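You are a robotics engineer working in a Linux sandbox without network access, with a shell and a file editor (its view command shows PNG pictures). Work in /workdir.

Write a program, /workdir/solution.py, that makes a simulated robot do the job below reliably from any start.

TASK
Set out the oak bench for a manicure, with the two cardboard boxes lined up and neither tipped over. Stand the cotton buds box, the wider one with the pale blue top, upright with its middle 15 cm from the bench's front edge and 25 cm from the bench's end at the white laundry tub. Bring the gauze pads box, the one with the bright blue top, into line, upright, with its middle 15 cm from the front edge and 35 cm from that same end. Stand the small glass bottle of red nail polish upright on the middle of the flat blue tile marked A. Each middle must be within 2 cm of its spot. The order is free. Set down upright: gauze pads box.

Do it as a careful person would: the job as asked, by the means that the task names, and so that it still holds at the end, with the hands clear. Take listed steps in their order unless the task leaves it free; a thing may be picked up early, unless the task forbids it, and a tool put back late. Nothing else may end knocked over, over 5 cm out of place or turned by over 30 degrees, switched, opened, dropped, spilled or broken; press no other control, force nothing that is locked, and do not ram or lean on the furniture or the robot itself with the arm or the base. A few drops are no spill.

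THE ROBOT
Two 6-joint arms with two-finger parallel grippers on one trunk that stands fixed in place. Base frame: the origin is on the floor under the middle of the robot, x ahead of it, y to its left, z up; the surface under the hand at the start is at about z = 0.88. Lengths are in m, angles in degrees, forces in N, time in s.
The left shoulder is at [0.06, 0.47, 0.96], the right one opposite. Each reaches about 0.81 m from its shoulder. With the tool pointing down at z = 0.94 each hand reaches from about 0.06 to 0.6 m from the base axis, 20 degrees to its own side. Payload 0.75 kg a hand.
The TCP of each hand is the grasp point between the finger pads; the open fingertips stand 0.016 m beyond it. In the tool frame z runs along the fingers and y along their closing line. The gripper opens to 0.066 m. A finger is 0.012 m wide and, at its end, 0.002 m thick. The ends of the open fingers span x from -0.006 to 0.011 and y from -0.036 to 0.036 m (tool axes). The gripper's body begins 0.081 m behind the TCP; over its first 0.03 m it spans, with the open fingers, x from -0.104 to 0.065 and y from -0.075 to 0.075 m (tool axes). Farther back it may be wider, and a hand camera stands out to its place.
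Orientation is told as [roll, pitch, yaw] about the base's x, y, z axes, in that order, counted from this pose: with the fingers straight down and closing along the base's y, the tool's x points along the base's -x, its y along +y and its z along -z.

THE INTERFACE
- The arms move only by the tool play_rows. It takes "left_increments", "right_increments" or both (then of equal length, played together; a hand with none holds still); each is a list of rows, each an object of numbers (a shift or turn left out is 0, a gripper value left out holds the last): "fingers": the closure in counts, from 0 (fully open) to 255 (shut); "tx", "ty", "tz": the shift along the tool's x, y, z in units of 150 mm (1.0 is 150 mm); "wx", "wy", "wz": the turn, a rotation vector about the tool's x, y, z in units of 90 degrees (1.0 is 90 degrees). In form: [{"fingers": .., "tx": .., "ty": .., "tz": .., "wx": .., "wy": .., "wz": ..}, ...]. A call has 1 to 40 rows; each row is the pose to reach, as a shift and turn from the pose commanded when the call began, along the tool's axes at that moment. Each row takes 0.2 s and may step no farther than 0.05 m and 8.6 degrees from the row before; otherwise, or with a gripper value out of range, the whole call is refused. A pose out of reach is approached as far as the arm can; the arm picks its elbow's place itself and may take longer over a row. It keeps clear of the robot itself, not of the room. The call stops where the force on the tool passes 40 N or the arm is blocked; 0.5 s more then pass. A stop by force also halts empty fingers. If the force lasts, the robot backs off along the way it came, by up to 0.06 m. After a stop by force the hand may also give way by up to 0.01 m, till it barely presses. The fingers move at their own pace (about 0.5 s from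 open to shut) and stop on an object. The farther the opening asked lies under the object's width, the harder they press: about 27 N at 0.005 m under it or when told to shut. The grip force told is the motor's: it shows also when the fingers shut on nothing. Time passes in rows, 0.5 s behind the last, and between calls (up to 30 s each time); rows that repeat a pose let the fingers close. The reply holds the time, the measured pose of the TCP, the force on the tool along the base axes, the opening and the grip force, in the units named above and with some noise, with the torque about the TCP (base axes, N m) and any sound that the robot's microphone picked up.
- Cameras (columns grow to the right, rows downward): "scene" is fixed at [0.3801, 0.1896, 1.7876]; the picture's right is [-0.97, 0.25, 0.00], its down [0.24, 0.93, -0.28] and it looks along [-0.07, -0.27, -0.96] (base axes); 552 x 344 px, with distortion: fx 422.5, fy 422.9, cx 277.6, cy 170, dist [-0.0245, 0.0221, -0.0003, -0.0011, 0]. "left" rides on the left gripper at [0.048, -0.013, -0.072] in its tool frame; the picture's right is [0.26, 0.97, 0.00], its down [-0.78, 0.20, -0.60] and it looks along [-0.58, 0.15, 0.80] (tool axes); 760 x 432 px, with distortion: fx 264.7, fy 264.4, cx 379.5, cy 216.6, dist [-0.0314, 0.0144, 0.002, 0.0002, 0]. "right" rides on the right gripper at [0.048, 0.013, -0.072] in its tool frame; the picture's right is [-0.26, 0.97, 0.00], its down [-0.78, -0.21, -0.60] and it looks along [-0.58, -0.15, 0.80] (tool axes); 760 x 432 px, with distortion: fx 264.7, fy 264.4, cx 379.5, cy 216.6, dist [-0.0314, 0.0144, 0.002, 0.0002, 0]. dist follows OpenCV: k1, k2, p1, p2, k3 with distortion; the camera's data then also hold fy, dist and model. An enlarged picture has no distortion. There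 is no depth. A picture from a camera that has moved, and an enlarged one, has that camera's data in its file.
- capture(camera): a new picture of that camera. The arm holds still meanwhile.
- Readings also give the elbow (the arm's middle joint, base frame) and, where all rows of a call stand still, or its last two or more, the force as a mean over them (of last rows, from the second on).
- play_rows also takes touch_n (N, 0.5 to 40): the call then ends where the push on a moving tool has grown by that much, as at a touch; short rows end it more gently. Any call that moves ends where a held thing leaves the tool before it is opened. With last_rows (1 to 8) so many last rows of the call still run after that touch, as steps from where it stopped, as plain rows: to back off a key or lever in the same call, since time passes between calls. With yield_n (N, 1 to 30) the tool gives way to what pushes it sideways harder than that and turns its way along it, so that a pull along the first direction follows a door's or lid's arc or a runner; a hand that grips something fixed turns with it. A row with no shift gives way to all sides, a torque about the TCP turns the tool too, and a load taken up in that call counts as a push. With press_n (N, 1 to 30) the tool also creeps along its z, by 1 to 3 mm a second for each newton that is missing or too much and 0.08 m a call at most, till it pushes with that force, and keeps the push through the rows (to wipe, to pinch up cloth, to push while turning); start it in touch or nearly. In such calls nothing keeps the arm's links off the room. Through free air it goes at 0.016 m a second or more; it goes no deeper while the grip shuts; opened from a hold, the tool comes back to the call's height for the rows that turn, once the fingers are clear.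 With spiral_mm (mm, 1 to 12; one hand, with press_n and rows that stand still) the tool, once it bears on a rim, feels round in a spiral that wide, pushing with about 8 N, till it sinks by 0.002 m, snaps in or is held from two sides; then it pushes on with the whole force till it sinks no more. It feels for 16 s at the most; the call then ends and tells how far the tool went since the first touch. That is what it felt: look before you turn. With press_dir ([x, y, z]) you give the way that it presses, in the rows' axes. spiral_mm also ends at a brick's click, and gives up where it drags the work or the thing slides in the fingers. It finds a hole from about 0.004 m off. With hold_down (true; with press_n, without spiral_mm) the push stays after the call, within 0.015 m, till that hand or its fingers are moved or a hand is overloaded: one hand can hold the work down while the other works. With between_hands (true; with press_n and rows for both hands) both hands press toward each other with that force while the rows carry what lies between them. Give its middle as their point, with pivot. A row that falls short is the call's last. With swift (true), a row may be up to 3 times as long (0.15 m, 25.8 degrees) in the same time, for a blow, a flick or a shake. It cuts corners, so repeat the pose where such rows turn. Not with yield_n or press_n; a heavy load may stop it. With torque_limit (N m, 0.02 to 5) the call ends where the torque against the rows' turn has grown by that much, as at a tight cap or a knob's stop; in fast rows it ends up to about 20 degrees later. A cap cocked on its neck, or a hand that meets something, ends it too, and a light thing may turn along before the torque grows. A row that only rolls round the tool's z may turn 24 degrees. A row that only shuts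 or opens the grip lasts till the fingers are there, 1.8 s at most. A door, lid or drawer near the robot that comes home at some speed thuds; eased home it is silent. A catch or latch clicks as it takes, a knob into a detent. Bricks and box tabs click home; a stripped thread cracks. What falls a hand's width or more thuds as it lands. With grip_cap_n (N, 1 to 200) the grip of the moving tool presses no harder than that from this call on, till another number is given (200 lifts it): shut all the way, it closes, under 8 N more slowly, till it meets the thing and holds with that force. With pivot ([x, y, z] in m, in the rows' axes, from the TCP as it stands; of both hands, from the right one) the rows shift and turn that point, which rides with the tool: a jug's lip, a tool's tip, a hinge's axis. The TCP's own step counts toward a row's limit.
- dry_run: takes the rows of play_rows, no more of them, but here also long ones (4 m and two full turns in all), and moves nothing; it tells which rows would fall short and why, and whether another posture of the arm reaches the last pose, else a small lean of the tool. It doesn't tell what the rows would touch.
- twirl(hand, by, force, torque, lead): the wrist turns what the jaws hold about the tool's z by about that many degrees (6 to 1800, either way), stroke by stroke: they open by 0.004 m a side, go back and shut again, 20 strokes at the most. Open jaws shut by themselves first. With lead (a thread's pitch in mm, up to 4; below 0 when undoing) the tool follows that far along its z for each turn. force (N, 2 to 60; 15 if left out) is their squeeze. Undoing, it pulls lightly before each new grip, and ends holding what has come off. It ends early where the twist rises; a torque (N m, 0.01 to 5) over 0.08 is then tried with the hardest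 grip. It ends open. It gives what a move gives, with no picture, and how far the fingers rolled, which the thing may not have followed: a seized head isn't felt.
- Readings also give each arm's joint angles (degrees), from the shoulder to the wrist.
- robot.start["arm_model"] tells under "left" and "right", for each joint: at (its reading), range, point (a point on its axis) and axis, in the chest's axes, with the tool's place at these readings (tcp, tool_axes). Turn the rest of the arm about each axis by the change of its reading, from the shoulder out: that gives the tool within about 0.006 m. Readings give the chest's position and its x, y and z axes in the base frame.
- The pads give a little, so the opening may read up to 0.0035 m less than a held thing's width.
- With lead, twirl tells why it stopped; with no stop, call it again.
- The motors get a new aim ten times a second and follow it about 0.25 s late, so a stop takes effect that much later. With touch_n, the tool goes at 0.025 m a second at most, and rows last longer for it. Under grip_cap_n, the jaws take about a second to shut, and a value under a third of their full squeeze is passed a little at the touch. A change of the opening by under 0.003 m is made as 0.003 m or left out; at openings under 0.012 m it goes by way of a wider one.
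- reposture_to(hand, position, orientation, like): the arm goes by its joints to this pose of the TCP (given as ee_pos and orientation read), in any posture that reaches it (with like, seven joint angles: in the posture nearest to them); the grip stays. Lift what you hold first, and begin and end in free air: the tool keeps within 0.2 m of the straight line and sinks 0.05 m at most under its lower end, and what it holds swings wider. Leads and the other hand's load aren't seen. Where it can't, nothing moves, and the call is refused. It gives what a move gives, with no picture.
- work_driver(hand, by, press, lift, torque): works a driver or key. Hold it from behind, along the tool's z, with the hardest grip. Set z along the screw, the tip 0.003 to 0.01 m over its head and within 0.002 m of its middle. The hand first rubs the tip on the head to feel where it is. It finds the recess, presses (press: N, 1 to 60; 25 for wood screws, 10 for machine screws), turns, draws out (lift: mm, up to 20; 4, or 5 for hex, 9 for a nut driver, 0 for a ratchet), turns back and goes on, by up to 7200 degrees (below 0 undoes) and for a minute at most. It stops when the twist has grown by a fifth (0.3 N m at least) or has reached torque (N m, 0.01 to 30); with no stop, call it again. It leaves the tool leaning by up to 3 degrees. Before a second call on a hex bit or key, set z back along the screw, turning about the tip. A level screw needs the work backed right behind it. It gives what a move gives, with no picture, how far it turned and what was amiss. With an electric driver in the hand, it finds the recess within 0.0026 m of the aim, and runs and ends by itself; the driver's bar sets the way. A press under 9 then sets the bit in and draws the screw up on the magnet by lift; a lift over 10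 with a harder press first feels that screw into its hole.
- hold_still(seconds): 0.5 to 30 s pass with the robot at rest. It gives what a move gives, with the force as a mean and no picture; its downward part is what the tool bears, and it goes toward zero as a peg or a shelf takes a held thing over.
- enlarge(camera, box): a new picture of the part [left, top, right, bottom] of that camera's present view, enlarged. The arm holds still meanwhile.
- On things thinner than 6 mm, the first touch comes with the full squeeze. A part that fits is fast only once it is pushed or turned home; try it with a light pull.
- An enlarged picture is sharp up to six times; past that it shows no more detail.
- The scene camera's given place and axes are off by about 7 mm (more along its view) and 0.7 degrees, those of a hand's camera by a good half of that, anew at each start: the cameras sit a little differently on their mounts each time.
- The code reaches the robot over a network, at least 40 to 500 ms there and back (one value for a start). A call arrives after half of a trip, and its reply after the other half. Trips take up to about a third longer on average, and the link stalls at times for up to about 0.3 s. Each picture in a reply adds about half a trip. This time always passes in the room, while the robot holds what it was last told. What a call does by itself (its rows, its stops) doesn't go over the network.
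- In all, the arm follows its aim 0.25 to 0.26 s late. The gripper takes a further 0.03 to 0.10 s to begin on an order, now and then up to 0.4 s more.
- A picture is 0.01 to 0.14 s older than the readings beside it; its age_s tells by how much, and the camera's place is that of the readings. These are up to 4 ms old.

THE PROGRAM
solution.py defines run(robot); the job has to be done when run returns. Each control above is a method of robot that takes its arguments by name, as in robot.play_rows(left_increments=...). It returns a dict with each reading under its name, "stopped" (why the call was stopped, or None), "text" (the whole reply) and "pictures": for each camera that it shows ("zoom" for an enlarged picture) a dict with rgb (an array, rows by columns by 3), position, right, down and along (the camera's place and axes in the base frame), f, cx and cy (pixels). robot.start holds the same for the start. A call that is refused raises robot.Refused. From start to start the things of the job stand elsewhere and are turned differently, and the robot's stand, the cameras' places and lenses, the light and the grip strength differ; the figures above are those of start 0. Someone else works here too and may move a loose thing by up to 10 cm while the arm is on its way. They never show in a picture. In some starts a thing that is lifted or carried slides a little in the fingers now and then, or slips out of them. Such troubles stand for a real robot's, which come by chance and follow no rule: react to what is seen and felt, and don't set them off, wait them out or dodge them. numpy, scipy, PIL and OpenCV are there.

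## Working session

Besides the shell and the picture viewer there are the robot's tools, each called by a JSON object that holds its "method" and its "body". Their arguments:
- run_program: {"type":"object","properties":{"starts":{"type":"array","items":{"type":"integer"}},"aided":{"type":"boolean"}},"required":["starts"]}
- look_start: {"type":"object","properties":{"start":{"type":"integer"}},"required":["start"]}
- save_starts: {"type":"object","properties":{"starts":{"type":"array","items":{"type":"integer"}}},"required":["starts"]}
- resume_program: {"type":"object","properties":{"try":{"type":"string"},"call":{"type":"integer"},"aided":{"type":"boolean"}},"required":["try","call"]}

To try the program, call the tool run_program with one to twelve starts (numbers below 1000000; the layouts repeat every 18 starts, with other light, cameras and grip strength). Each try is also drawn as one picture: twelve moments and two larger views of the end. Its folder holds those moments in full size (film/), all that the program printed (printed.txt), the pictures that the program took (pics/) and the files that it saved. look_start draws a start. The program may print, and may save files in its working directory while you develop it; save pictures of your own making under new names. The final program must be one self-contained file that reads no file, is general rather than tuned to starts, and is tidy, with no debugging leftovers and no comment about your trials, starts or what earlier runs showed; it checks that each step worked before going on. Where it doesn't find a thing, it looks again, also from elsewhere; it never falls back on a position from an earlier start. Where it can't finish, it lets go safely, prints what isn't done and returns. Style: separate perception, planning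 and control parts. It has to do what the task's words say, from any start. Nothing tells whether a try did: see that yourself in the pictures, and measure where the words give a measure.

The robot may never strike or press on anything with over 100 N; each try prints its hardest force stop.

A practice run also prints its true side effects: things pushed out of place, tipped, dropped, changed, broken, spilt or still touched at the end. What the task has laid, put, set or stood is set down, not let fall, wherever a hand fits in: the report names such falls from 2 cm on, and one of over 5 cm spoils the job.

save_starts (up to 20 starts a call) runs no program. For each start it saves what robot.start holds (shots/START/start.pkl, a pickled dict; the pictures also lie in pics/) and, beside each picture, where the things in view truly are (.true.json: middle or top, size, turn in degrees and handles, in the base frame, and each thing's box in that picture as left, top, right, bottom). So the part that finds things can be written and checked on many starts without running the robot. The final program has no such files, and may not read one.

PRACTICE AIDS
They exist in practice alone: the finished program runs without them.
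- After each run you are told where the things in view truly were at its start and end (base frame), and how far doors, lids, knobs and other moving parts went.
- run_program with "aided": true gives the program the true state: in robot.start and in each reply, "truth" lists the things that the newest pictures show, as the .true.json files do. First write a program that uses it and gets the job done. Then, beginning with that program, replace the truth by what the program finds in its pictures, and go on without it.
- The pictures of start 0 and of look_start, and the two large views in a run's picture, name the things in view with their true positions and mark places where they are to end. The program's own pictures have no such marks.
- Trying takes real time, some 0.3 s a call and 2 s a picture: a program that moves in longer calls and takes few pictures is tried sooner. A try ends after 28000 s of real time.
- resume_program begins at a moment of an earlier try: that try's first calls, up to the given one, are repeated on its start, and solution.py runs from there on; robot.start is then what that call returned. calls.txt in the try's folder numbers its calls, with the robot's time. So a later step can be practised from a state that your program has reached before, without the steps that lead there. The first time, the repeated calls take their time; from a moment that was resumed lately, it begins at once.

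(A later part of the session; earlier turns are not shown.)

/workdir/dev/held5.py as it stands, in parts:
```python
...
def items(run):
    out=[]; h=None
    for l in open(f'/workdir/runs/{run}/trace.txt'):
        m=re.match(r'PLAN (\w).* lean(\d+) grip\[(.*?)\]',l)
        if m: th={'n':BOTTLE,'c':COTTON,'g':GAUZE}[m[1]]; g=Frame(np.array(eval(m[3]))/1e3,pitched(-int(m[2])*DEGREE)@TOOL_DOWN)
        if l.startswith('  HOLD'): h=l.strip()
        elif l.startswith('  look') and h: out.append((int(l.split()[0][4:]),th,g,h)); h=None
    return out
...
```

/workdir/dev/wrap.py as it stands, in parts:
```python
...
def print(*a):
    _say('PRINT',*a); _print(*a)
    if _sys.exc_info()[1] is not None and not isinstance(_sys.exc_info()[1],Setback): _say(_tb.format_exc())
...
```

View /workdir/runs/033_start120/film.png

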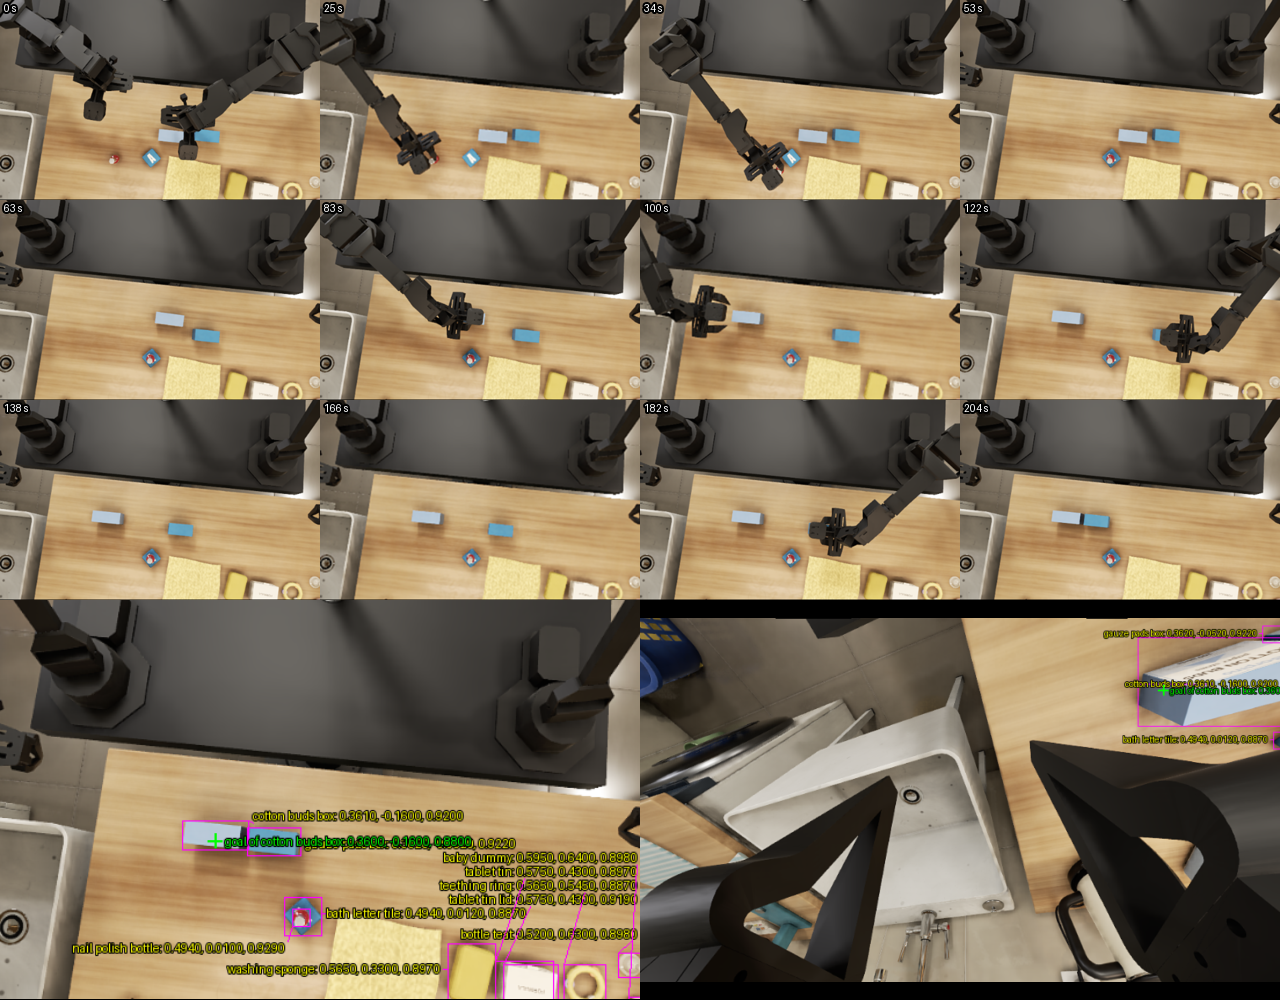

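```bash
cd /workdir && python - <<'EOF'
import numpy as np
# corner y per layout
cy = {2:-.51,3:-.51,9:-.51,17:-.51,7:-.41,11:-.41,12:-.41,8:-.36,16:-.31}
cx = {11:.26,16:.26}
ends = {
120:((.361,-.16),(.362,-.052),(.494,.01),(.494,.012)),
121:((.361,-.214),(.362,-.109),(.559,-.036),(.559,-.037)),
122:((.362,-.21),(.363,-.103),(.56,-.052),(.558,-.052)),
123:((.364,-.207),(.365,-.099),(.528,-.056),(.528,-.054)),
124:((.412,-.059),(.411,.042),(.64,.122),(.639,.122)),
125:((.358,-.262),(.361,-.16),(.485,-.115),(.486,-.117)),
126:((.361,-.219),(.361,-.117),(.583,-.07),(.581,-.069)),
127:((.36,-.213),(.363,-.102),(.513,-.063),(.513,-.063)),
128:((.361,-.268),(.365,-.158),(.529,-.109),(.529,-.11)),
129:((.364,-.266),(.365,-.156),(.567,-.162),(.568,-.163)),
130:((.357,-.214),(.357,-.112),(.608,-.043),(.607,-.041)),
131:((.364,-.215),(.36,-.111),(.522,-.056),(.522,-.057))}
for s,(c,g,b,t) in ends.items():
    L=s%18; k=np.array([cx.get(L,.21),cy.get(L,-.46)])
    print(s, *["%.0f"%(1000*np.linalg.norm(np.array(p)-q)) for p,q in ((c,k+[.15,.25]),(g,k+[.15,.35]),(b,np.array(t)))])
EOF
for s in 120 123 124 127 130; do echo "== $s"; cat runs/033_start$s/printed.txt; done; ls runs/033_start123/pics | head -50
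```

```text
120 1 8 2
121 4 2 1
122 2 8 2
123 5 12 2
124 2 2 1
125 3 1 2
126 9 7 2
127 3 9 0
128 8 5 1
129 7 6 1
130 5 4 2
131 6 1 1
== 120
Setback: the cotton buds box is no longer where it was.
Setback: the gauze pads box no longer shows where the fingers took it.
Setback: the gauze pads box no longer shows where the fingers took it.
== 123
Setback: the cotton buds box does not show in front of the hand.
== 124
Setback: the gauze pads box no longer shows where the fingers took it.
== 127
Setback: the cotton buds box does not show in front of the hand.
== 130
Setback: the cotton buds box no longer shows where the fingers took it.
000_left.json
000_left.png
000_right.json
000_right.png
000_scene.json
000_scene.png
006_scene.json
006_scene.png
008_right.json
008_right.png
011_right.json
011_right.png
013_right.json
013_right.png
017_scene.json
017_scene.png
018_right.json
018_right.png
020_scene.json
020_scene.png
021_right.json
021_right.png
023_right.json
023_right.png
025_right.json
025_right.png
028_right.json
028_right.png
034_scene.json
034_scene.png
036_right.json
036_right.png
039_right.json
039_right.png
040_right.json
040_right.png
044_scene.json
044_scene.png
047_right.json
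047_right.png
049_right.json
049_right.png
051_right.json
051_right.png
056_scene.json
056_scene.png
057_right.json
057_right.png
059_scene.json
059_scene.png
```

View /workdir/runs/033_start123/film.png

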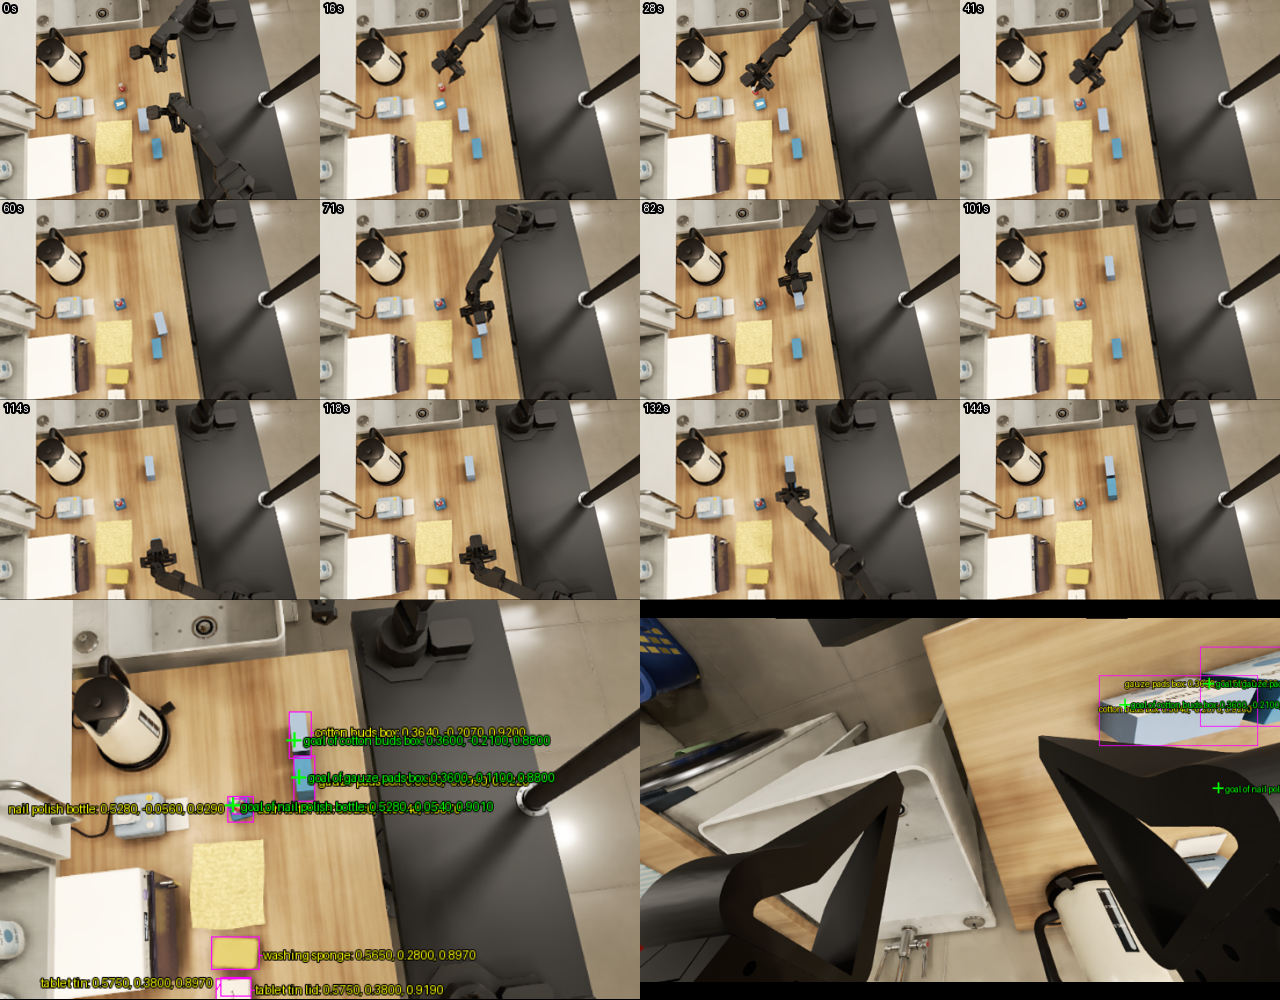

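View /workdir/runs/033_start127/film.png

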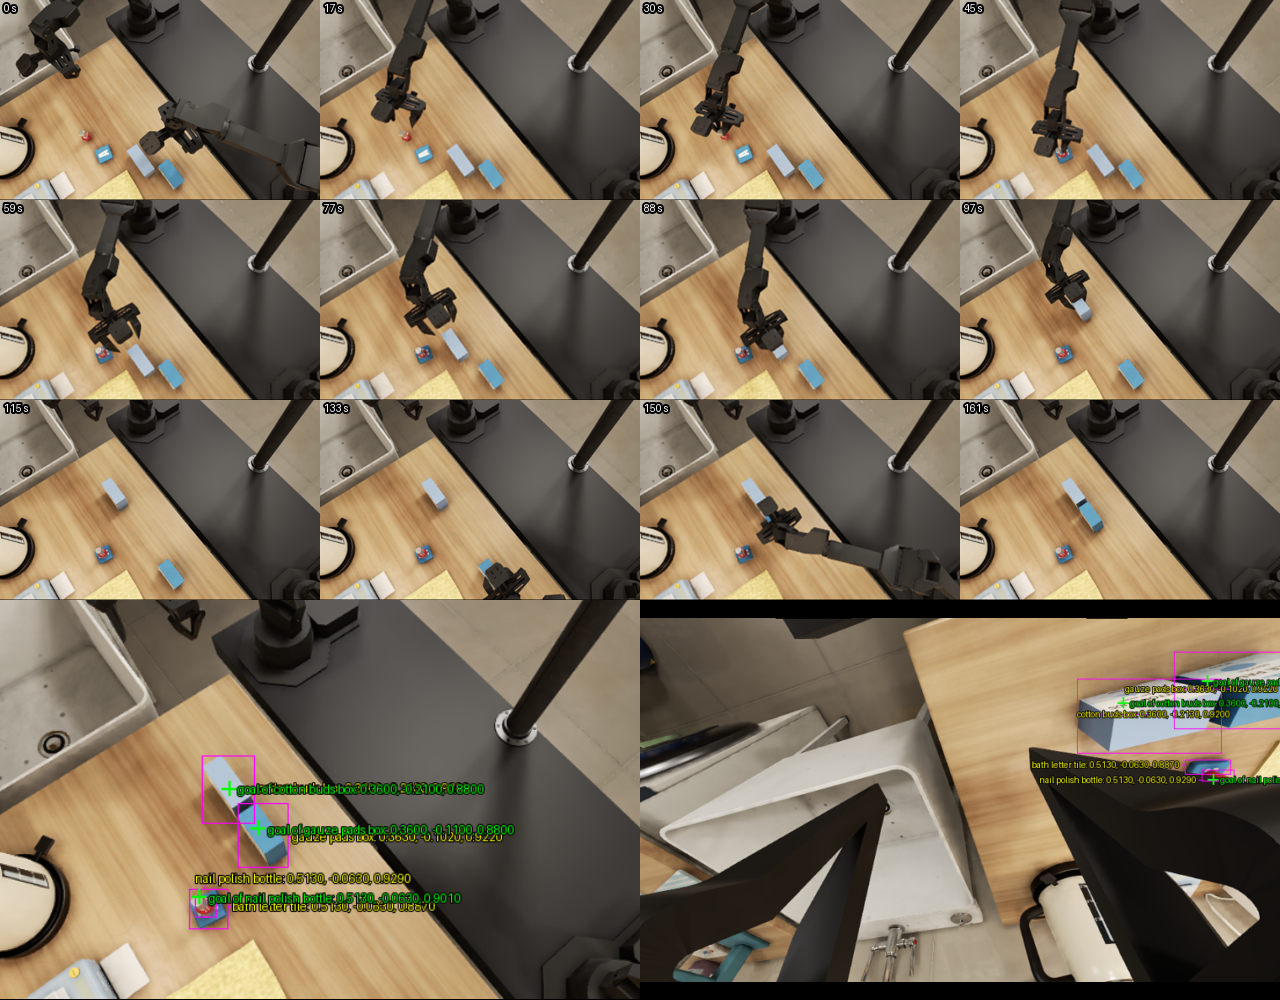

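{"method": "run_program", "body": {"starts": [132,133,134,135,136,137,138,139,140,141,142,143], "aided": false}}

```text
start 132: the program ran to its end; ended at 128 s after 85 calls; force stops 0; side effects: none; picture: runs/034_start132/film.png
truly, at the start (base frame, m): cotton buds box middle [0.409, 0.066, 0.92], turned -90.0 degrees; gauze pads box middle [0.355, 0.098, 0.922], turned -90.0 degrees; nail polish bottle middle [0.51, -0.17, 0.915], turned -90.0 degrees; bath letter tile middle [0.46, -0.073, 0.887], turned 135.0 degrees; lid middle [0.51, -0.17, 0.937], turned -90.0 degrees; baby bib middle [0.572, 0.123, 0.881], its own corners [[0.48, 0.028, 0.881], [0.647, 0.017, 0.881], [0.66, 0.213, 0.881], [0.493, 0.224, 0.881]], 100% lying open; washing sponge middle [0.565, 0.28, 0.897]; kettle switch middle [0.683, -0.327, 0.918], turned to 0.0 degrees (shut 0.0, open 14.0); label printer print button middle [0.732, -0.093, 0.936], slid to -0.0 (shut 0.0, open 0.002); ultraviolet sanitiser door middle [0.699, 0.208, 0.97], turned to 0.0 degrees (shut 0.0, open 110.0)
truly, at the end (base frame, m): cotton buds box middle [0.367, -0.208, 0.92], turned -91.0 degrees; gauze pads box middle [0.361, -0.103, 0.922], turned -91.0 degrees; nail polish bottle middle [0.46, -0.072, 0.929], turned -81.0 degrees; bath letter tile middle [0.46, -0.073, 0.887], turned 135.0 degrees; lid middle [0.46, -0.072, 0.951], turned -81.0 degrees
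truly, parts that move: kettle switch turns from 0 (shut) to 14 (open) degrees: 0 at the start, 0 to 0 on the way, 0 at the end; label printer print button slides from 0 (shut) to 2 (open) mm: -0 at the start, -0 to -0 on the way, -0 at the end; ultraviolet sanitiser door turns from 0 (shut) to 110 (open) degrees: 0 at the start, 0 to 0 on the way, 0 at the end; tablet tin lid turns from 0 (shut) to 125 (open) degrees: -0 at the start, -0 to -0 on the way, -0 at the end; label printer power button slides from 0 (shut) to 2 (open) mm: -0 at the start, -0 to -0 on the way, -0 at the end; label tape cover turns from 0 (shut) to 105 (open) degrees: -0 at the start, -0 to -0 on the way, -0 at the end; ultraviolet sanitiser start button slides from 0 (shut) to 2 (open) mm: -0 at the start, -0 to -0 on the way, -0 at the end

start 133: the program ran to its end; ended at 149 s after 101 calls; force stops 0; side effects: none; picture: runs/034_start133/film.png
truly, at the start (base frame, m): cotton buds box middle [0.394, 0.091, 0.92], turned -90.0 degrees; gauze pads box middle [0.384, 0.231, 0.922], turned -90.0 degrees; nail polish bottle middle [0.494, -0.1, 0.915], turned -90.0 degrees; bath letter tile middle [0.493, -0.016, 0.887], turned -43.0 degrees; lid middle [0.494, -0.1, 0.937], turned -90.0 degrees; baby bib middle [0.572, 0.173, 0.881], its own corners [[0.48, 0.078, 0.881], [0.647, 0.067, 0.881], [0.66, 0.263, 0.881], [0.493, 0.274, 0.881]], 100% lying open; kettle switch middle [0.683, -0.277, 0.918], turned to 0.0 degrees (shut 0.0, open 14.0); washing sponge middle [0.565, 0.33, 0.897]; label printer print button middle [0.732, -0.043, 0.936], slid to -0.0 (shut 0.0, open 0.002); label printer power button middle [0.732, 0.023, 0.936], slid to -0.0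 (shut 0.0, open 0.002)
truly, at the end (base frame, m): cotton buds box middle [0.359, -0.169, 0.92], turned -88.0 degrees; gauze pads box middle [0.361, -0.058, 0.922], turned -90.0 degrees; nail polish bottle middle [0.492, -0.015, 0.929], turned -79.0 degrees; bath letter tile middle [0.493, -0.016, 0.887], turned -43.0 degrees
truly, parts that move: kettle switch turns from 0 (shut) to 14 (open) degrees: 0 at the start, 0 to 0 on the way, 0 at the end; label printer print button slides from 0 (shut) to 2 (open) mm: -0 at the start, -0 to -0 on the way, -0 at the end; label printer power button slides from 0 (shut) to 2 (open) mm: -0 at the start, -0 to -0 on the way, -0 at the end; tablet tin lid turns from 0 (shut) to 125 (open) degrees: -0 at the start, -0 to -0 on the way, -0 at the end; kettle lid turns from 0 (shut) to 82 (open) degrees: -0 at the start, -0 to -0 on the way, -0 at the end; label tape cover turns from 0 (shut) to 105 (open) degrees: -0 at the start, -0 to -0 on the way, -0 at the end; ultraviolet sanitiser start button slides from 0 (shut) to 2 (open) mm: -0 at the start, -0 to -0 on the way, -0 at the end; ultraviolet sanitiser door turns from 0 (shut) to 110 (open) degrees: 0 at the start, 0 to 0 on the way, 0 at the end
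Setback: the nail polish bottle no longer shows where the fingers took it.

start 134: the program ran to its end; ended at 126 s after 91 calls; force stops 0; side effects: none; picture: runs/034_start134/film.png
truly, at the start (base frame, m): cotton buds box middle [0.394, 0.146, 0.92], turned -90.0 degrees; oak bench top [0.55, 0.55, 0.88], turned -90.0 degrees; gauze pads box middle [0.351, 0.287, 0.922], turned -90.0 degrees; nail polish bottle middle [0.51, -0.05, 0.915], turned -90.0 degrees; bath letter tile middle [0.584, 0.069, 0.887], turned -74.0 degrees; lid middle [0.51, -0.05, 0.937], turned -90.0 degrees; washing sponge middle [0.565, 0.38, 0.897]; baby bib middle [0.572, 0.223, 0.881], its own corners [[0.48, 0.128, 0.881], [0.647, 0.117, 0.881], [0.66, 0.313, 0.881], [0.493, 0.324, 0.881]], 100% lying open; tablet tin lid middle [0.575, 0.48, 0.919], turned to -0.0 degrees (shut 0.0, open 125.0); ultraviolet sanitiser start button middle [0.704, 0.248, 1.073], slid to -0.0 (shut 0.0, open 0.002); tablet tin middle [0.575, 0.48, 0.897], turned -94.0 degrees; ultraviolet sanitiser door middle [0.699, 0.308, 0.97], turned to 0.0 degrees (shut 0.0, open 110.0); teething ring middle [0.565, 0.595, 0.887], turned -90.0 degrees; kettle switch middle [0.683, -0.227, 0.918], turned to 0.0 degrees (shut 0.0, open 14.0); ultraviolet sanitiser middle [0.795, 0.31, 0.987], turned -90.0 degrees; label printer power button middle [0.732, 0.073, 0.936], slid to -0.0 (shut 0.0, open 0.002)
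truly, at the end (base frame, m): cotton buds box middle [0.354, -0.118, 0.92], turned -88.0 degrees; oak bench top [0.55, 0.55, 0.88], turned -90.0 degrees; gauze pads box middle [0.353, -0.012, 0.922], turned -90.0 degrees; nail polish bottle middle [0.585, 0.07, 0.929], turned -78.0 degrees; bath letter tile middle [0.585, 0.068, 0.887], turned -74.0 degrees; tablet tin lid middle [0.575, 0.48, 0.919], turned to -0.0 degrees (shut 0.0, open 125.0); tablet tin middle [0.575, 0.48, 0.897], turned -94.0 degrees; bottle teat middle [0.52, 0.68, 0.898], turned -90.0 degrees; teething ring middle [0.565, 0.595, 0.887], turned -90.0 degrees; washing sponge middle [0.565, 0.38, 0.897]; lid middle [0.577, 0.77, 1.008], turned -30.0 degrees; baby dummy middle [0.595, 0.69, 0.898], turned -60.0 degrees; baby bottle middle [0.577, 0.77, 0.938], turned -30.0 degrees
truly, parts that move: tablet tin lid turns from 0 (shut) to 125 (open) degrees: -0 at the start, -0 to -0 on the way, -0 at the end; ultraviolet sanitiser start button slides from 0 (shut) to 2 (open) mm: -0 at the start, -0 to -0 on the way, -0 at the end; ultraviolet sanitiser door turns from 0 (shut) to 110 (open) degrees: 0 at the start, 0 to 0 on the way, 0 at the end; kettle switch turns from 0 (shut) to 14 (open) degrees: 0 at the start, 0 to 0 on the way, 0 at the end; label printer power button slides from 0 (shut) to 2 (open) mm: -0 at the start, -0 to -0 on the way, -0 at the end; label printer print button slides from 0 (shut) to 2 (open) mm: -0 at the start, -0 to -0 on the way, -0 at the end; label tape cover turns from 0 (shut) to 105 (open) degrees: -0 at the start, -0 to -0 on the way, -0 at the end; kettle lid turns from 0 (shut) to 82 (open) degrees: -0 at the start, -0 to -0 on the way, -0 at the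 end

start 135: the program ran to its end; ended at 156 s after 101 calls; force stops 0; side effects: none; picture: runs/034_start135/film.png
truly, at the start (base frame, m): cotton buds box middle [0.392, -0.018, 0.92], turned -90.0 degrees; oak bench top [0.55, 0.4, 0.88], turned -90.0 degrees; gauze pads box middle [0.354, 0.107, 0.922], turned -90.0 degrees; nail polish bottle middle [0.51, -0.2, 0.915], turned -90.0 degrees; bath letter tile middle [0.586, -0.14, 0.887], turned -145.0 degrees; lid middle [0.51, -0.2, 0.937], turned -90.0 degrees; baby bib middle [0.572, 0.073, 0.881], its own corners [[0.48, -0.022, 0.881], [0.647, -0.033, 0.881], [0.66, 0.163, 0.881], [0.493, 0.174, 0.881]], 100% lying open; washing sponge middle [0.565, 0.23, 0.897]; kettle switch middle [0.683, -0.377, 0.918], turned to 0.0 degrees (shut 0.0, open 14.0); label printer print button middle [0.732, -0.143, 0.936], slid to -0.0 (shut 0.0, open 0.002); tablet tin lid middle [0.575, 0.33, 0.919], turned to -0.0 degrees (shut 0.0, open 125.0); label printer power button middle [0.732, -0.077, 0.936], slid to -0.0 (shut 0.0, open 0.002); ultraviolet sanitiser door middle [0.699, 0.158, 0.97], turned to 0.0 degrees (shut 0.0, open 110.0); tablet tin middle [0.575, 0.33, 0.897], turned -94.0 degrees
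truly, at the end (base frame, m): cotton buds box middle [0.36, -0.263, 0.92], turned -89.0 degrees; oak bench top [0.55, 0.4, 0.88], turned -90.0 degrees; gauze pads box middle [0.364, -0.158, 0.922], turned -90.0 degrees; nail polish bottle middle [0.585, -0.139, 0.929], turned -89.0 degrees; bath letter tile middle [0.587, -0.139, 0.887], turned -145.0 degrees; bottle teat middle [0.52, 0.53, 0.898], turned -90.0 degrees; lid middle [0.577, 0.62, 1.008], turned -30.0 degrees; lid middle [0.565, 0.7, 1.008], turned -50.0 degrees; baby bottle middle [0.577, 0.62, 0.938], turned -30.0 degrees; teething ring middle [0.565, 0.445, 0.887], turned -90.0 degrees; baby dummy middle [0.595, 0.54, 0.898], turned -60.0 degrees; tablet tin lid middle [0.575, 0.33, 0.919], turned to -0.0 degrees (shut 0.0, open 125.0); baby bottle middle [0.565, 0.7, 0.938], turned -50.0 degrees; tablet tin middle [0.575, 0.33, 0.897], turned -94.0 degrees; washing sponge middle [0.565, 0.23, 0.897]; baby bottle middle [0.577, 0.79, 0.938], turned -70.0 degrees
truly, parts that move: kettle switch turns from 0 (shut) to 14 (open) degrees: 0 at the start, 0 to 0 on the way, 0 at the end; label printer print button slides from 0 (shut) to 2 (open) mm: -0 at the start, -0 to -0 on the way, -0 at the end; tablet tin lid turns from 0 (shut) to 125 (open) degrees: -0 at the start, -0 to -0 on the way, -0 at the end; label printer power button slides from 0 (shut) to 2 (open) mm: -0 at the start, -0 to -0 on the way, -0 at the end; ultraviolet sanitiser door turns from 0 (shut) to 110 (open) degrees: 0 at the start, 0 to 0 on the way, 0 at the end; label tape cover turns from 0 (shut) to 105 (open) degrees: -0 at the start, -0 to -0 on the way, -0 at the end; kettle lid turns from 0 (shut) to 82 (open)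 degrees: -0 at the start, -0 to -0 on the way, -0 at the end; ultraviolet sanitiser start button slides from 0 (shut) to 2 (open) mm: -0 at the start, -0 to -0 on the way, -0 at the end

start 136: the program ran to its end; ended at 146 s after 87 calls; force stops 0; side effects: none; picture: runs/034_start136/film.png
truly, at the start (base frame, m): cotton buds box middle [0.429, 0.04, 0.92], turned -90.0 degrees; gauze pads box middle [0.377, 0.174, 0.922], turned -90.0 degrees; nail polish bottle middle [0.51, -0.17, 0.915], turned -90.0 degrees; bath letter tile middle [0.554, -0.044, 0.887], turned 53.0 degrees; lid middle [0.565, 0.75, 1.008], turned -50.0 degrees; lid middle [0.577, 0.67, 1.008], turned -30.0 degrees; bottle teat middle [0.52, 0.58, 0.898], turned -90.0 degrees; baby bottle middle [0.565, 0.75, 0.938], turned -50.0 degrees; baby bottle middle [0.577, 0.67, 0.938], turned -30.0 degrees; lid middle [0.51, -0.17, 0.937], turned -90.0 degrees; baby bottle middle [0.577, 0.84, 0.938], turned -70.0 degrees; baby dummy middle [0.595, 0.59, 0.898], turned -60.0 degrees; baby muslin middle [0.361, 0.949, 0.881], its own corners [[0.195, 1.096, 0.88], [0.214, 0.794, 0.883], [0.517, 0.807, 0.881], [0.499, 1.109, 0.882]], 100% lying open; baby bottle middle [0.565, 0.92, 0.938], turned -90.0 degrees; tablet tin lid middle [0.575, 0.38, 0.919], turned to -0.0 degrees (shut 0.0, open 125.0); tablet tin middle [0.575, 0.38, 0.897], turned -94.0 degrees
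truly, at the end (base frame, m): cotton buds box middle [0.359, -0.213, 0.92], turned -90.0 degrees; gauze pads box middle [0.362, -0.106, 0.922], turned -91.0 degrees; nail polish bottle middle [0.556, -0.044, 0.929], turned -98.0 degrees; bath letter tile middle [0.554, -0.044, 0.887], turned 53.0 degrees; tablet tin lid middle [0.575, 0.38, 0.919], turned to -0.0 degrees (shut 0.0, open 125.0); tablet tin middle [0.575, 0.38, 0.897], turned -94.0 degrees; washing sponge middle [0.565, 0.28, 0.897]
truly, parts that move: tablet tin lid turns from 0 (shut) to 125 (open) degrees: -0 at the start, -0 to -0 on the way, -0 at the end; kettle switch turns from 0 (shut) to 14 (open) degrees: 0 at the start, 0 to 0 on the way, 0 at the end; label printer print button slides from 0 (shut) to 2 (open) mm: -0 at the start, -0 to -0 on the way, -0 at the end; kettle lid turns from 0 (shut) to 82 (open) degrees: -0 at the start, -0 to -0 on the way, -0 at the end; label printer power button slides from 0 (shut) to 2 (open) mm: -0 at the start, -0 to -0 on the way, -0 at the end; label tape cover turns from 0 (shut) to 105 (open) degrees: -0 at the start, -0 to -0 on the way, -0 at the end; ultraviolet sanitiser start button slides from 0 (shut) to 2 (open) mm: -0 at the start, -0 to -0 on the way, -0 at the end; ultraviolet sanitiser door turns from 0 (shut) to 110 (open) degrees: 0 at the start, 0 to 0 on the way, 0 at the end

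start 137: the program ran to its end; ended at 248 s after 168 calls; force stops 0; side effects: none; picture: runs/034_start137/film.png
truly, at the start (base frame, m): cotton buds box middle [0.448, 0.115, 0.92], turned -90.0 degrees; gauze pads box middle [0.439, 0.238, 0.922], turned -90.0 degrees; nail polish bottle middle [0.55, -0.1, 0.915], turned -90.0 degrees; bath letter tile middle [0.625, 0.024, 0.887], turned -52.0 degrees; lid middle [0.55, -0.1, 0.937], turned -90.0 degrees; baby bib middle [0.622, 0.173, 0.881], its own corners [[0.53, 0.078, 0.881], [0.697, 0.067, 0.881], [0.71, 0.263, 0.881], [0.543, 0.274, 0.881]], 100% lying open; washing sponge middle [0.615, 0.33, 0.897]; tablet tin lid middle [0.625, 0.43, 0.919], turned to -0.0 degrees (shut 0.0, open 125.0); kettle switch middle [0.733, -0.277, 0.918], turned to 0.0 degrees (shut 0.0, open 14.0); tablet tin middle [0.625, 0.43, 0.897], turned -94.0 degrees
truly, at the end (base frame, m): cotton buds box middle [0.411, -0.166, 0.92], turned -91.0 degrees; gauze pads box middle [0.411, -0.063, 0.922], turned -91.0 degrees; nail polish bottle middle [0.626, 0.025, 0.929], turned -91.0 degrees; bath letter tile middle [0.625, 0.024, 0.887], turned -52.0 degrees
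truly, parts that move: tablet tin lid turns from 0 (shut) to 125 (open) degrees: -0 at the start, -0 to -0 on the way, -0 at the end; kettle switch turns from 0 (shut) to 14 (open) degrees: 0 at the start, 0 to 0 on the way, 0 at the end; label printer print button slides from 0 (shut) to 2 (open) mm: -0 at the start, -0 to -0 on the way, -0 at the end; label printer power button slides from 0 (shut) to 2 (open) mm: -0 at the start, -0 to -0 on the way, -0 at the end; kettle lid turns from 0 (shut) to 82 (open) degrees: -0 at the start, -0 to -0 on the way, -0 at the end; label tape cover turns from 0 (shut) to 105 (open) degrees: -0 at the start, -0 to -0 on the way, -0 at the end; ultraviolet sanitiser start button slides from 0 (shut) to 2 (open) mm: -0 at the start, -0 to -0 on the way, -0 at the end; ultraviolet sanitiser door turns from 0 (shut) to 110 (open) degrees: 0 at the start, 0 to 0 on the way, 0 at the end

start 138: the program ran to its end; ended at 150 s after 100 calls; force stops 0; side effects: none; picture: runs/034_start138/film.png
truly, at the start (base frame, m): cotton buds box middle [0.403, 0.081, 0.92], turned -90.0 degrees; oak bench top [0.55, 0.5, 0.88], turned -90.0 degrees; gauze pads box middle [0.389, 0.2, 0.922], turned -90.0 degrees; nail polish bottle middle [0.51, -0.122, 0.915], turned -90.0 degrees; bath letter tile middle [0.493, 0.012, 0.887], turned 137.0 degrees; lid middle [0.51, -0.122, 0.937], turned -90.0 degrees; baby bib middle [0.572, 0.173, 0.881], its own corners [[0.48, 0.078, 0.881], [0.647, 0.067, 0.881], [0.661, 0.263, 0.881], [0.493, 0.274, 0.881]], 100% lying open; washing sponge middle [0.565, 0.33, 0.897]; kettle switch middle [0.683, -0.278, 0.918], turned to 0.0 degrees (shut 0.0, open 14.0); ultraviolet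 sanitiser door middle [0.699, 0.258, 0.97], turned to 0.0 degrees (shut 0.0, open 110.0); tablet tin lid middle [0.575, 0.43, 0.919], turned to -0.0 degrees (shut 0.0, open 125.0); tablet tin middle [0.575, 0.43, 0.897], turned -94.0 degrees; label printer power button middle [0.732, 0.023, 0.936], slid to -0.0 (shut 0.0, open 0.002); label printer print button middle [0.732, -0.043, 0.936], slid to -0.0 (shut 0.0, open 0.002)
truly, at the end (base frame, m): cotton buds box middle [0.361, -0.159, 0.92], turned -91.0 degrees; gauze pads box middle [0.361, -0.054, 0.922], turned -90.0 degrees; nail polish bottle middle [0.494, 0.011, 0.929], turned -80.0 degrees; bath letter tile middle [0.493, 0.012, 0.887], turned 137.0 degrees
truly, parts that move: kettle switch turns from 0 (shut) to 14 (open) degrees: 0 at the start, 0 to 0 on the way, 0 at the end; ultraviolet sanitiser door turns from 0 (shut) to 110 (open) degrees: 0 at the start, 0 to 0 on the way, 0 at the end; tablet tin lid turns from 0 (shut) to 125 (open) degrees: -0 at the start, -0 to -0 on the way, -0 at the end; label printer power button slides from 0 (shut) to 2 (open) mm: -0 at the start, -0 to -0 on the way, -0 at the end; label printer print button slides from 0 (shut) to 2 (open) mm: -0 at the start, -0 to -0 on the way, -0 at the end; kettle lid turns from 0 (shut) to 82 (open) degrees: -0 at the start, -0 to -0 on the way, -0 at the end; label tape cover turns from 0 (shut) to 105 (open) degrees: -0 at the start, -0 to -0 on the way, -0 at the end; ultraviolet sanitiser start button slides from 0 (shut) to 2 (open) mm: -0 at the start, -0 to -0 on the way, -0 at the end
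Setback: the gauze pads box no longer shows where the fingers took it.

start 139: the program ran to its end; ended at 158 s after 110 calls; force stops 0; side effects: none; picture: runs/034_start139/film.png
truly, at the start (base frame, m): cotton buds box middle [0.417, 0.029, 0.92], turned -90.0 degrees; gauze pads box middle [0.357, 0.171, 0.922], turned -90.0 degrees; nail polish bottle middle [0.51, -0.169, 0.915], turned -90.0 degrees; bath letter tile middle [0.558, -0.037, 0.887], turned 26.0 degrees; lid middle [0.51, -0.169, 0.937], turned -90.0 degrees; baby bib middle [0.572, 0.123, 0.881], its own corners [[0.48, 0.028, 0.881], [0.647, 0.017, 0.881], [0.66, 0.213, 0.881], [0.493, 0.224, 0.881]], 100% lying open; washing sponge middle [0.565, 0.28, 0.897]; ultraviolet sanitiser door middle [0.699, 0.208, 0.97], turned to 0.0 degrees (shut 0.0, open 110.0); tablet tin lid middle [0.575, 0.38, 0.919], turned to -0.0 degrees (shut 0.0, open 125.0); tablet tin middle [0.575, 0.38, 0.897], turned -94.0 degrees; label printer power button middle [0.732, -0.027, 0.936], slid to -0.0 (shut 0.0, open 0.002); label printer print button middle [0.732, -0.093, 0.936], slid to -0.0 (shut 0.0, open 0.002); kettle switch middle [0.683, -0.327, 0.918], turned to 0.0 degrees (shut 0.0, open 14.0)
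truly, at the end (base frame, m): cotton buds box middle [0.364, -0.22, 0.92], turned -91.0 degrees; gauze pads box middle [0.364, -0.112, 0.922], turned -91.0 degrees; nail polish bottle middle [0.56, -0.036, 0.929], turned -83.0 degrees; bath letter tile middle [0.559, -0.036, 0.887], turned 26.0 degrees
truly, parts that move: ultraviolet sanitiser door turns from 0 (shut) to 110 (open) degrees: 0 at the start, 0 to 0 on the way, 0 at the end; tablet tin lid turns from 0 (shut) to 125 (open) degrees: -0 at the start, -0 to -0 on the way, -0 at the end; label printer power button slides from 0 (shut) to 2 (open) mm: -0 at the start, -0 to -0 on the way, -0 at the end; label printer print button slides from 0 (shut) to 2 (open) mm: -0 at the start, -0 to -0 on the way, -0 at the end; kettle switch turns from 0 (shut) to 14 (open) degrees: 0 at the start, 0 to 0 on the way, 0 at the end; kettle lid turns from 0 (shut) to 82 (open) degrees: -0 at the start, -0 to -0 on the way, -0 at the end; label tape cover turns from 0 (shut) to 105 (open) degrees: -0 at the start, -0 to -0 on the way, -0 at the end; ultraviolet sanitiser start button slides from 0 (shut) to 2 (open) mm: -0 at the start, -0 to -0 on the way, -0 at the end
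Setback: the cotton buds box no longer shows where the fingers took it.

start 140: the program ran to its end; ended at 128 s after 82 calls; force stops 0; side effects: none; picture: runs/034_start140/film.png
truly, at the start (base frame, m): cotton buds box middle [0.408, 0.029, 0.92], turned -90.0 degrees; oak bench top [0.55, 0.45, 0.88], turned -90.0 degrees; gauze pads box middle [0.351, 0.098, 0.922], turned -90.0 degrees; nail polish bottle middle [0.526, -0.15, 0.915], turned -90.0 degrees; bath letter tile middle [0.557, -0.053, 0.887], turned -148.0 degrees; lid middle [0.577, 0.67, 1.008], turned -30.0 degrees; lid middle [0.565, 0.75, 1.008], turned -50.0 degrees; bottle teat middle [0.52, 0.58, 0.898], turned -90.0 degrees; baby bottle middle [0.577, 0.67, 0.938], turned -30.0 degrees; baby bottle middle [0.565, 0.75, 0.938], turned -50.0 degrees; lid middle [0.526, -0.15, 0.937], turned -90.0 degrees; baby dummy middle [0.595, 0.59, 0.898], turned -60.0 degrees; baby bottle middle [0.577, 0.84, 0.938], turned -70.0 degrees; teething ring middle [0.565, 0.495, 0.887], turned -90.0 degrees; baby muslin middle [0.361, 0.949, 0.881], its own corners [[0.195, 1.096, 0.88], [0.214, 0.794, 0.883], [0.517, 0.807, 0.881], [0.499, 1.109, 0.882]], 100% lying open; tablet tin lid middle [0.575, 0.38, 0.919], turned to -0.0 degrees (shut 0.0, open 125.0)
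truly, at the end (base frame, m): cotton buds box middle [0.363, -0.213, 0.92], turned -90.0 degrees; oak bench top [0.55, 0.45, 0.88], turned -90.0 degrees; gauze pads box middle [0.36, -0.111, 0.922], turned -91.0 degrees; nail polish bottle middle [0.559, -0.052, 0.929], turned -84.0 degrees; bath letter tile middle [0.558, -0.052, 0.887], turned -149.0 degrees; bottle teat middle [0.52, 0.58, 0.898], turned -90.0 degrees; teething ring middle [0.565, 0.495, 0.887], turned -90.0 degrees; tablet tin lid middle [0.575, 0.38, 0.919], turned to -0.0 degrees (shut 0.0, open 125.0); tablet tin middle [0.575, 0.38, 0.897], turned -94.0 degrees; baby dummy middle [0.595, 0.59, 0.898], turned -60.0 degrees; washing sponge middle [0.565, 0.28, 0.897]
truly, parts that move: tablet tin lid turns from 0 (shut) to 125 (open) degrees: -0 at the start, -0 to -0 on the way, -0 at the end; kettle switch turns from 0 (shut) to 14 (open) degrees: 0 at the start, 0 to 0 on the way, 0 at the end; label printer print button slides from 0 (shut) to 2 (open) mm: -0 at the start, -0 to -0 on the way, -0 at the end; label printer power button slides from 0 (shut) to 2 (open) mm: -0 at the start, -0 to -0 on the way, -0 at the end; label tape cover turns from 0 (shut) to 105 (open) degrees: -0 at the start, -0 to -0 on the way, -0 at the end; kettle lid turns from 0 (shut) to 82 (open) degrees: -0 at the start, -0 to -0 on the way, -0 at the end; ultraviolet sanitiser start button slides from 0 (shut) to 2 (open) mm: -0 at the start, -0 to -0 on the way, -0 at the end; ultraviolet sanitiser door turns from 0 (shut) to 110 (open) degrees: 0 at the start, 0 to 0 on the way, 0 at the end

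start 141: the program ran to its end; ended at 144 s after 96 calls; force stops 0; side effects: none; picture: runs/034_start141/film.png
truly, at the start (base frame, m): cotton buds box middle [0.421, 0.046, 0.92], turned -90.0 degrees; gauze pads box middle [0.374, 0.182, 0.922], turned -90.0 degrees; nail polish bottle middle [0.51, -0.131, 0.915], turned -90.0 degrees; bath letter tile middle [0.528, -0.055, 0.887], turned 101.0 degrees; lid middle [0.51, -0.131, 0.937], turned -90.0 degrees; baby bib middle [0.572, 0.123, 0.881], its own corners [[0.48, 0.028, 0.881], [0.647, 0.017, 0.881], [0.66, 0.213, 0.881], [0.493, 0.224, 0.881]], 100% lying open; washing sponge middle [0.565, 0.28, 0.897]; kettle switch middle [0.683, -0.327, 0.918], turned to 0.0 degrees (shut 0.0, open 14.0); label printer print button middle [0.732, -0.093, 0.936], slid to -0.0 (shut 0.0, open 0.002); label printer power button middle [0.732, -0.027, 0.936], slid to -0.0 (shut 0.0, open 0.002); ultraviolet sanitiser start button middle [0.704, 0.148, 1.073], slid to -0.0 (shut 0.0, open 0.002); tablet tin lid middle [0.575, 0.38, 0.919], turned to -0.0 degrees (shut 0.0, open 125.0)
truly, at the end (base frame, m): cotton buds box middle [0.362, -0.209, 0.92], turned -90.0 degrees; gauze pads box middle [0.362, -0.102, 0.922], turned -92.0 degrees; nail polish bottle middle [0.529, -0.055, 0.929], turned -86.0 degrees; bath letter tile middle [0.529, -0.054, 0.887], turned 101.0 degrees; washing sponge middle [0.565, 0.28, 0.897]
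truly, parts that move: kettle switch turns from 0 (shut) to 14 (open) degrees: 0 at the start, 0 to 0 on the way, 0 at the end; label printer print button slides from 0 (shut) to 2 (open) mm: -0 at the start, -0 to -0 on the way, -0 at the end; label printer power button slides from 0 (shut) to 2 (open) mm: -0 at the start, -0 to -0 on the way, -0 at the end; ultraviolet sanitiser start button slides from 0 (shut) to 2 (open) mm: -0 at the start, -0 to -0 on the way, -0 at the end; tablet tin lid turns from 0 (shut) to 125 (open) degrees: -0 at the start, -0 to -0 on the way, -0 at the end; label tape cover turns from 0 (shut) to 105 (open) degrees: -0 at the start, -0 to -0 on the way, -0 at the end; kettle lid turns from 0 (shut) to 82 (open) degrees: -0 at the start, -0 to -0 on the way, -0 at the end; ultraviolet sanitiser door turns from 0 (shut) to 110 (open) degrees: 0 at the start, 0 to 0 on the way, 0 at the end
Setback: the cotton buds box is no longer where it was.

start 142: the program ran to its end; ended at 239 s after 143 calls; force stops 0; side effects: none; picture: runs/034_start142/film.png
truly, at the start (base frame, m): cotton buds box middle [0.454, 0.177, 0.92], turned -90.0 degrees; gauze pads box middle [0.433, 0.316, 0.922], turned -90.0 degrees; nail polish bottle middle [0.548, 0.0, 0.915], turned -90.0 degrees; bath letter tile middle [0.639, 0.123, 0.887], turned 158.0 degrees; lid middle [0.548, 0.0, 0.937], turned -90.0 degrees; baby bib middle [0.622, 0.273, 0.881], its own corners [[0.53, 0.178, 0.881], [0.697, 0.167, 0.881], [0.71, 0.363, 0.881], [0.543, 0.374, 0.881]], 100% lying open; washing sponge middle [0.615, 0.43, 0.897]; ultraviolet sanitiser door middle [0.749, 0.358, 0.97], turned to 0.0 degrees (shut 0.0, open 110.0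); tablet tin lid middle [0.625, 0.53, 0.919], turned to -0.0 degrees (shut 0.0, open 125.0); label printer power button middle [0.782, 0.123, 0.936], slid to -0.0 (shut 0.0, open 0.002); tablet tin middle [0.625, 0.53, 0.897], turned -94.0 degrees
truly, at the end (base frame, m): cotton buds box middle [0.413, -0.064, 0.92], turned -91.0 degrees; gauze pads box middle [0.411, 0.039, 0.922], turned -90.0 degrees; nail polish bottle middle [0.64, 0.124, 0.929], turned -79.0 degrees; bath letter tile middle [0.64, 0.123, 0.887], turned 157.0 degrees
truly, parts that move: ultraviolet sanitiser door turns from 0 (shut) to 110 (open) degrees: 0 at the start, 0 to 0 on the way, 0 at the end; tablet tin lid turns from 0 (shut) to 125 (open) degrees: -0 at the start, -0 to -0 on the way, -0 at the end; label printer power button slides from 0 (shut) to 2 (open) mm: -0 at the start, -0 to -0 on the way, -0 at the end; label printer print button slides from 0 (shut) to 2 (open) mm: -0 at the start, -0 to -0 on the way, -0 at the end; kettle switch turns from 0 (shut) to 14 (open) degrees: 0 at the start, 0 to 0 on the way, 0 at the end; label tape cover turns from 0 (shut) to 105 (open) degrees: -0 at the start, -0 to -0 on the way, -0 at the end; kettle lid turns from 0 (shut) to 82 (open) degrees: -0 at the start, -0 to -0 on the way, -0 at the end; bottle warmer dial turns from -60 (shut) to 60 (open) degrees: -60 at the start, -60 to -60 on the way, -60 at the end
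Setback: the gauze pads box no longer shows where the fingers took it.
Setback: the gauze pads box no longer shows where the fingers took it.

start 143: the program ran to its end; ended at 129 s after 90 calls; force stops 0; side effects: none; picture: runs/034_start143/film.png
truly, at the start (base frame, m): cotton buds box middle [0.409, 0.011, 0.92], turned -90.0 degrees; oak bench top [0.55, 0.4, 0.88], turned -90.0 degrees; gauze pads box middle [0.39, 0.138, 0.922], turned -90.0 degrees; nail polish bottle middle [0.51, -0.2, 0.915], turned -90.0 degrees; bath letter tile middle [0.486, -0.117, 0.887], turned -23.0 degrees; lid middle [0.51, -0.2, 0.937], turned -90.0 degrees; baby bib middle [0.572, 0.073, 0.881], its own corners [[0.48, -0.022, 0.881], [0.647, -0.033, 0.881], [0.66, 0.163, 0.881], [0.493, 0.174, 0.881]], 100% lying open; washing sponge middle [0.565, 0.23, 0.897]; kettle switch middle [0.683, -0.377, 0.918], turned to 0.0 degrees (shut 0.0, open 14.0); ultraviolet sanitiser start button middle [0.704, 0.098, 1.073], slid to -0.0 (shut 0.0, open 0.002); label printer print button middle [0.732, -0.143, 0.936], slid to -0.0 (shut 0.0, open 0.002); ultraviolet sanitiser door middle [0.699, 0.158, 0.97], turned to 0.0 degrees (shut 0.0, open 110.0); tablet tin lid middle [0.575, 0.33, 0.919], turned to -0.0 degrees (shut 0.0, open 125.0)
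truly, at the end (base frame, m): cotton buds box middle [0.352, -0.258, 0.92], turned -91.0 degrees; gauze pads box middle [0.357, -0.155, 0.922], turned -91.0 degrees; nail polish bottle middle [0.485, -0.116, 0.929], turned -82.0 degrees; bath letter tile middle [0.486, -0.117, 0.887], turned -23.0 degrees; lid middle [0.485, -0.116, 0.951], turned -82.0 degrees; washing sponge middle [0.565, 0.23, 0.897]
truly, parts that move: kettle switch turns from 0 (shut) to 14 (open) degrees: 0 at the start, 0 to 0 on the way, 0 at the end; ultraviolet sanitiser start button slides from 0 (shut) to 2 (open) mm: -0 at the start, -0 to -0 on the way, -0 at the end; label printer print button slides from 0 (shut) to 2 (open) mm: -0 at the start, -0 to -0 on the way, -0 at the end; ultraviolet sanitiser door turns from 0 (shut) to 110 (open) degrees: 0 at the start, 0 to 0 on the way, 0 at the end; tablet tin lid turns from 0 (shut) to 125 (open) degrees: -0 at the start, -0 to -0 on the way, -0 at the end; label printer power button slides from 0 (shut) to 2 (open) mm: -0 at the start, -0 to -0 on the way, -0 at the end; label tape cover turns from 0 (shut) to 105 (open) degrees: -0 at the start, -0 to -0 on the way, -0 at the end
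```

```bash
cd /workdir && python - <<'EOF'
import numpy as np
cy = {2:-.51,3:-.51,9:-.51,17:-.51,7:-.41,11:-.41,12:-.41,8:-.36,16:-.31}
cx = {11:.26,16:.26}
ends = {
132:((.367,-.208),(.361,-.103),(.46,-.072),(.46,-.073)),
133:((.359,-.169),(.361,-.058),(.492,-.015),(.493,-.016)),
134:((.354,-.118),(.353,-.012),(.585,.07),(.585,.068)),
135:((.36,-.263),(.364,-.158),(.585,-.139),(.587,-.139)),
136:((.359,-.213),(.362,-.106),(.556,-.044),(.554,-.044)),
137:((.411,-.166),(.411,-.063),(.626,.025),(.625,.024)),
138:((.361,-.159),(.361,-.054),(.494,.011),(.493,.012)),
139:((.364,-.22),(.364,-.112),(.56,-.036),(.559,-.036)),
140:((.363,-.213),(.36,-.111),(.559,-.052),(.558,-.052)),
141:((.362,-.209),(.362,-.102),(.529,-.055),(.529,-.054)),
142:((.413,-.064),(.411,.039),(.64,.124),(.64,.123)),
143:((.352,-.258),(.357,-.155),(.485,-.116),(.486,-.117))}
for s,(c,g,b,t) in ends.items():
    L=s%18; k=np.array([cx.get(L,.21),cy.get(L,-.46)])
    print(s, *["%.0f"%(1000*np.linalg.norm(np.array(p)-q)) for p,q in ((c,k+[.15,.25]),(g,k+[.15,.35]),(b,np.array(t)))])
EOF
grep -c "no longer shows where" runs/03[34]_start*/printed.txt | grep -v ":0"; echo; grep -lE "no longer where|does not show in front" runs/03[34]_start*/printed.txt; echo; grep -l "Not done" runs/03[34]_start*/printed.txt; md5sum solution.py dev/final_a.py
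```

```text
132 7 7 1
133 9 2 1
134 10 7 2
135 3 4 2
136 3 4 2
137 6 3 1
138 1 6 1
139 11 4 1
140 4 1 1
141 2 8 1
142 5 1 1
143 8 6 1
runs/033_start120/printed.txt:2
runs/033_start124/printed.txt:1
runs/033_start130/printed.txt:1
runs/034_start133/printed.txt:1
runs/034_start138/printed.txt:1
runs/034_start139/printed.txt:1
runs/034_start142/printed.txt:2

runs/033_start120/printed.txt
runs/033_start123/printed.txt
runs/033_start127/printed.txt
runs/034_start141/printed.txt

686f1dc113f247ccb5f796f6debda33a  solution.py
686f1dc113f247ccb5f796f6debda33a  dev/final_a.py
```

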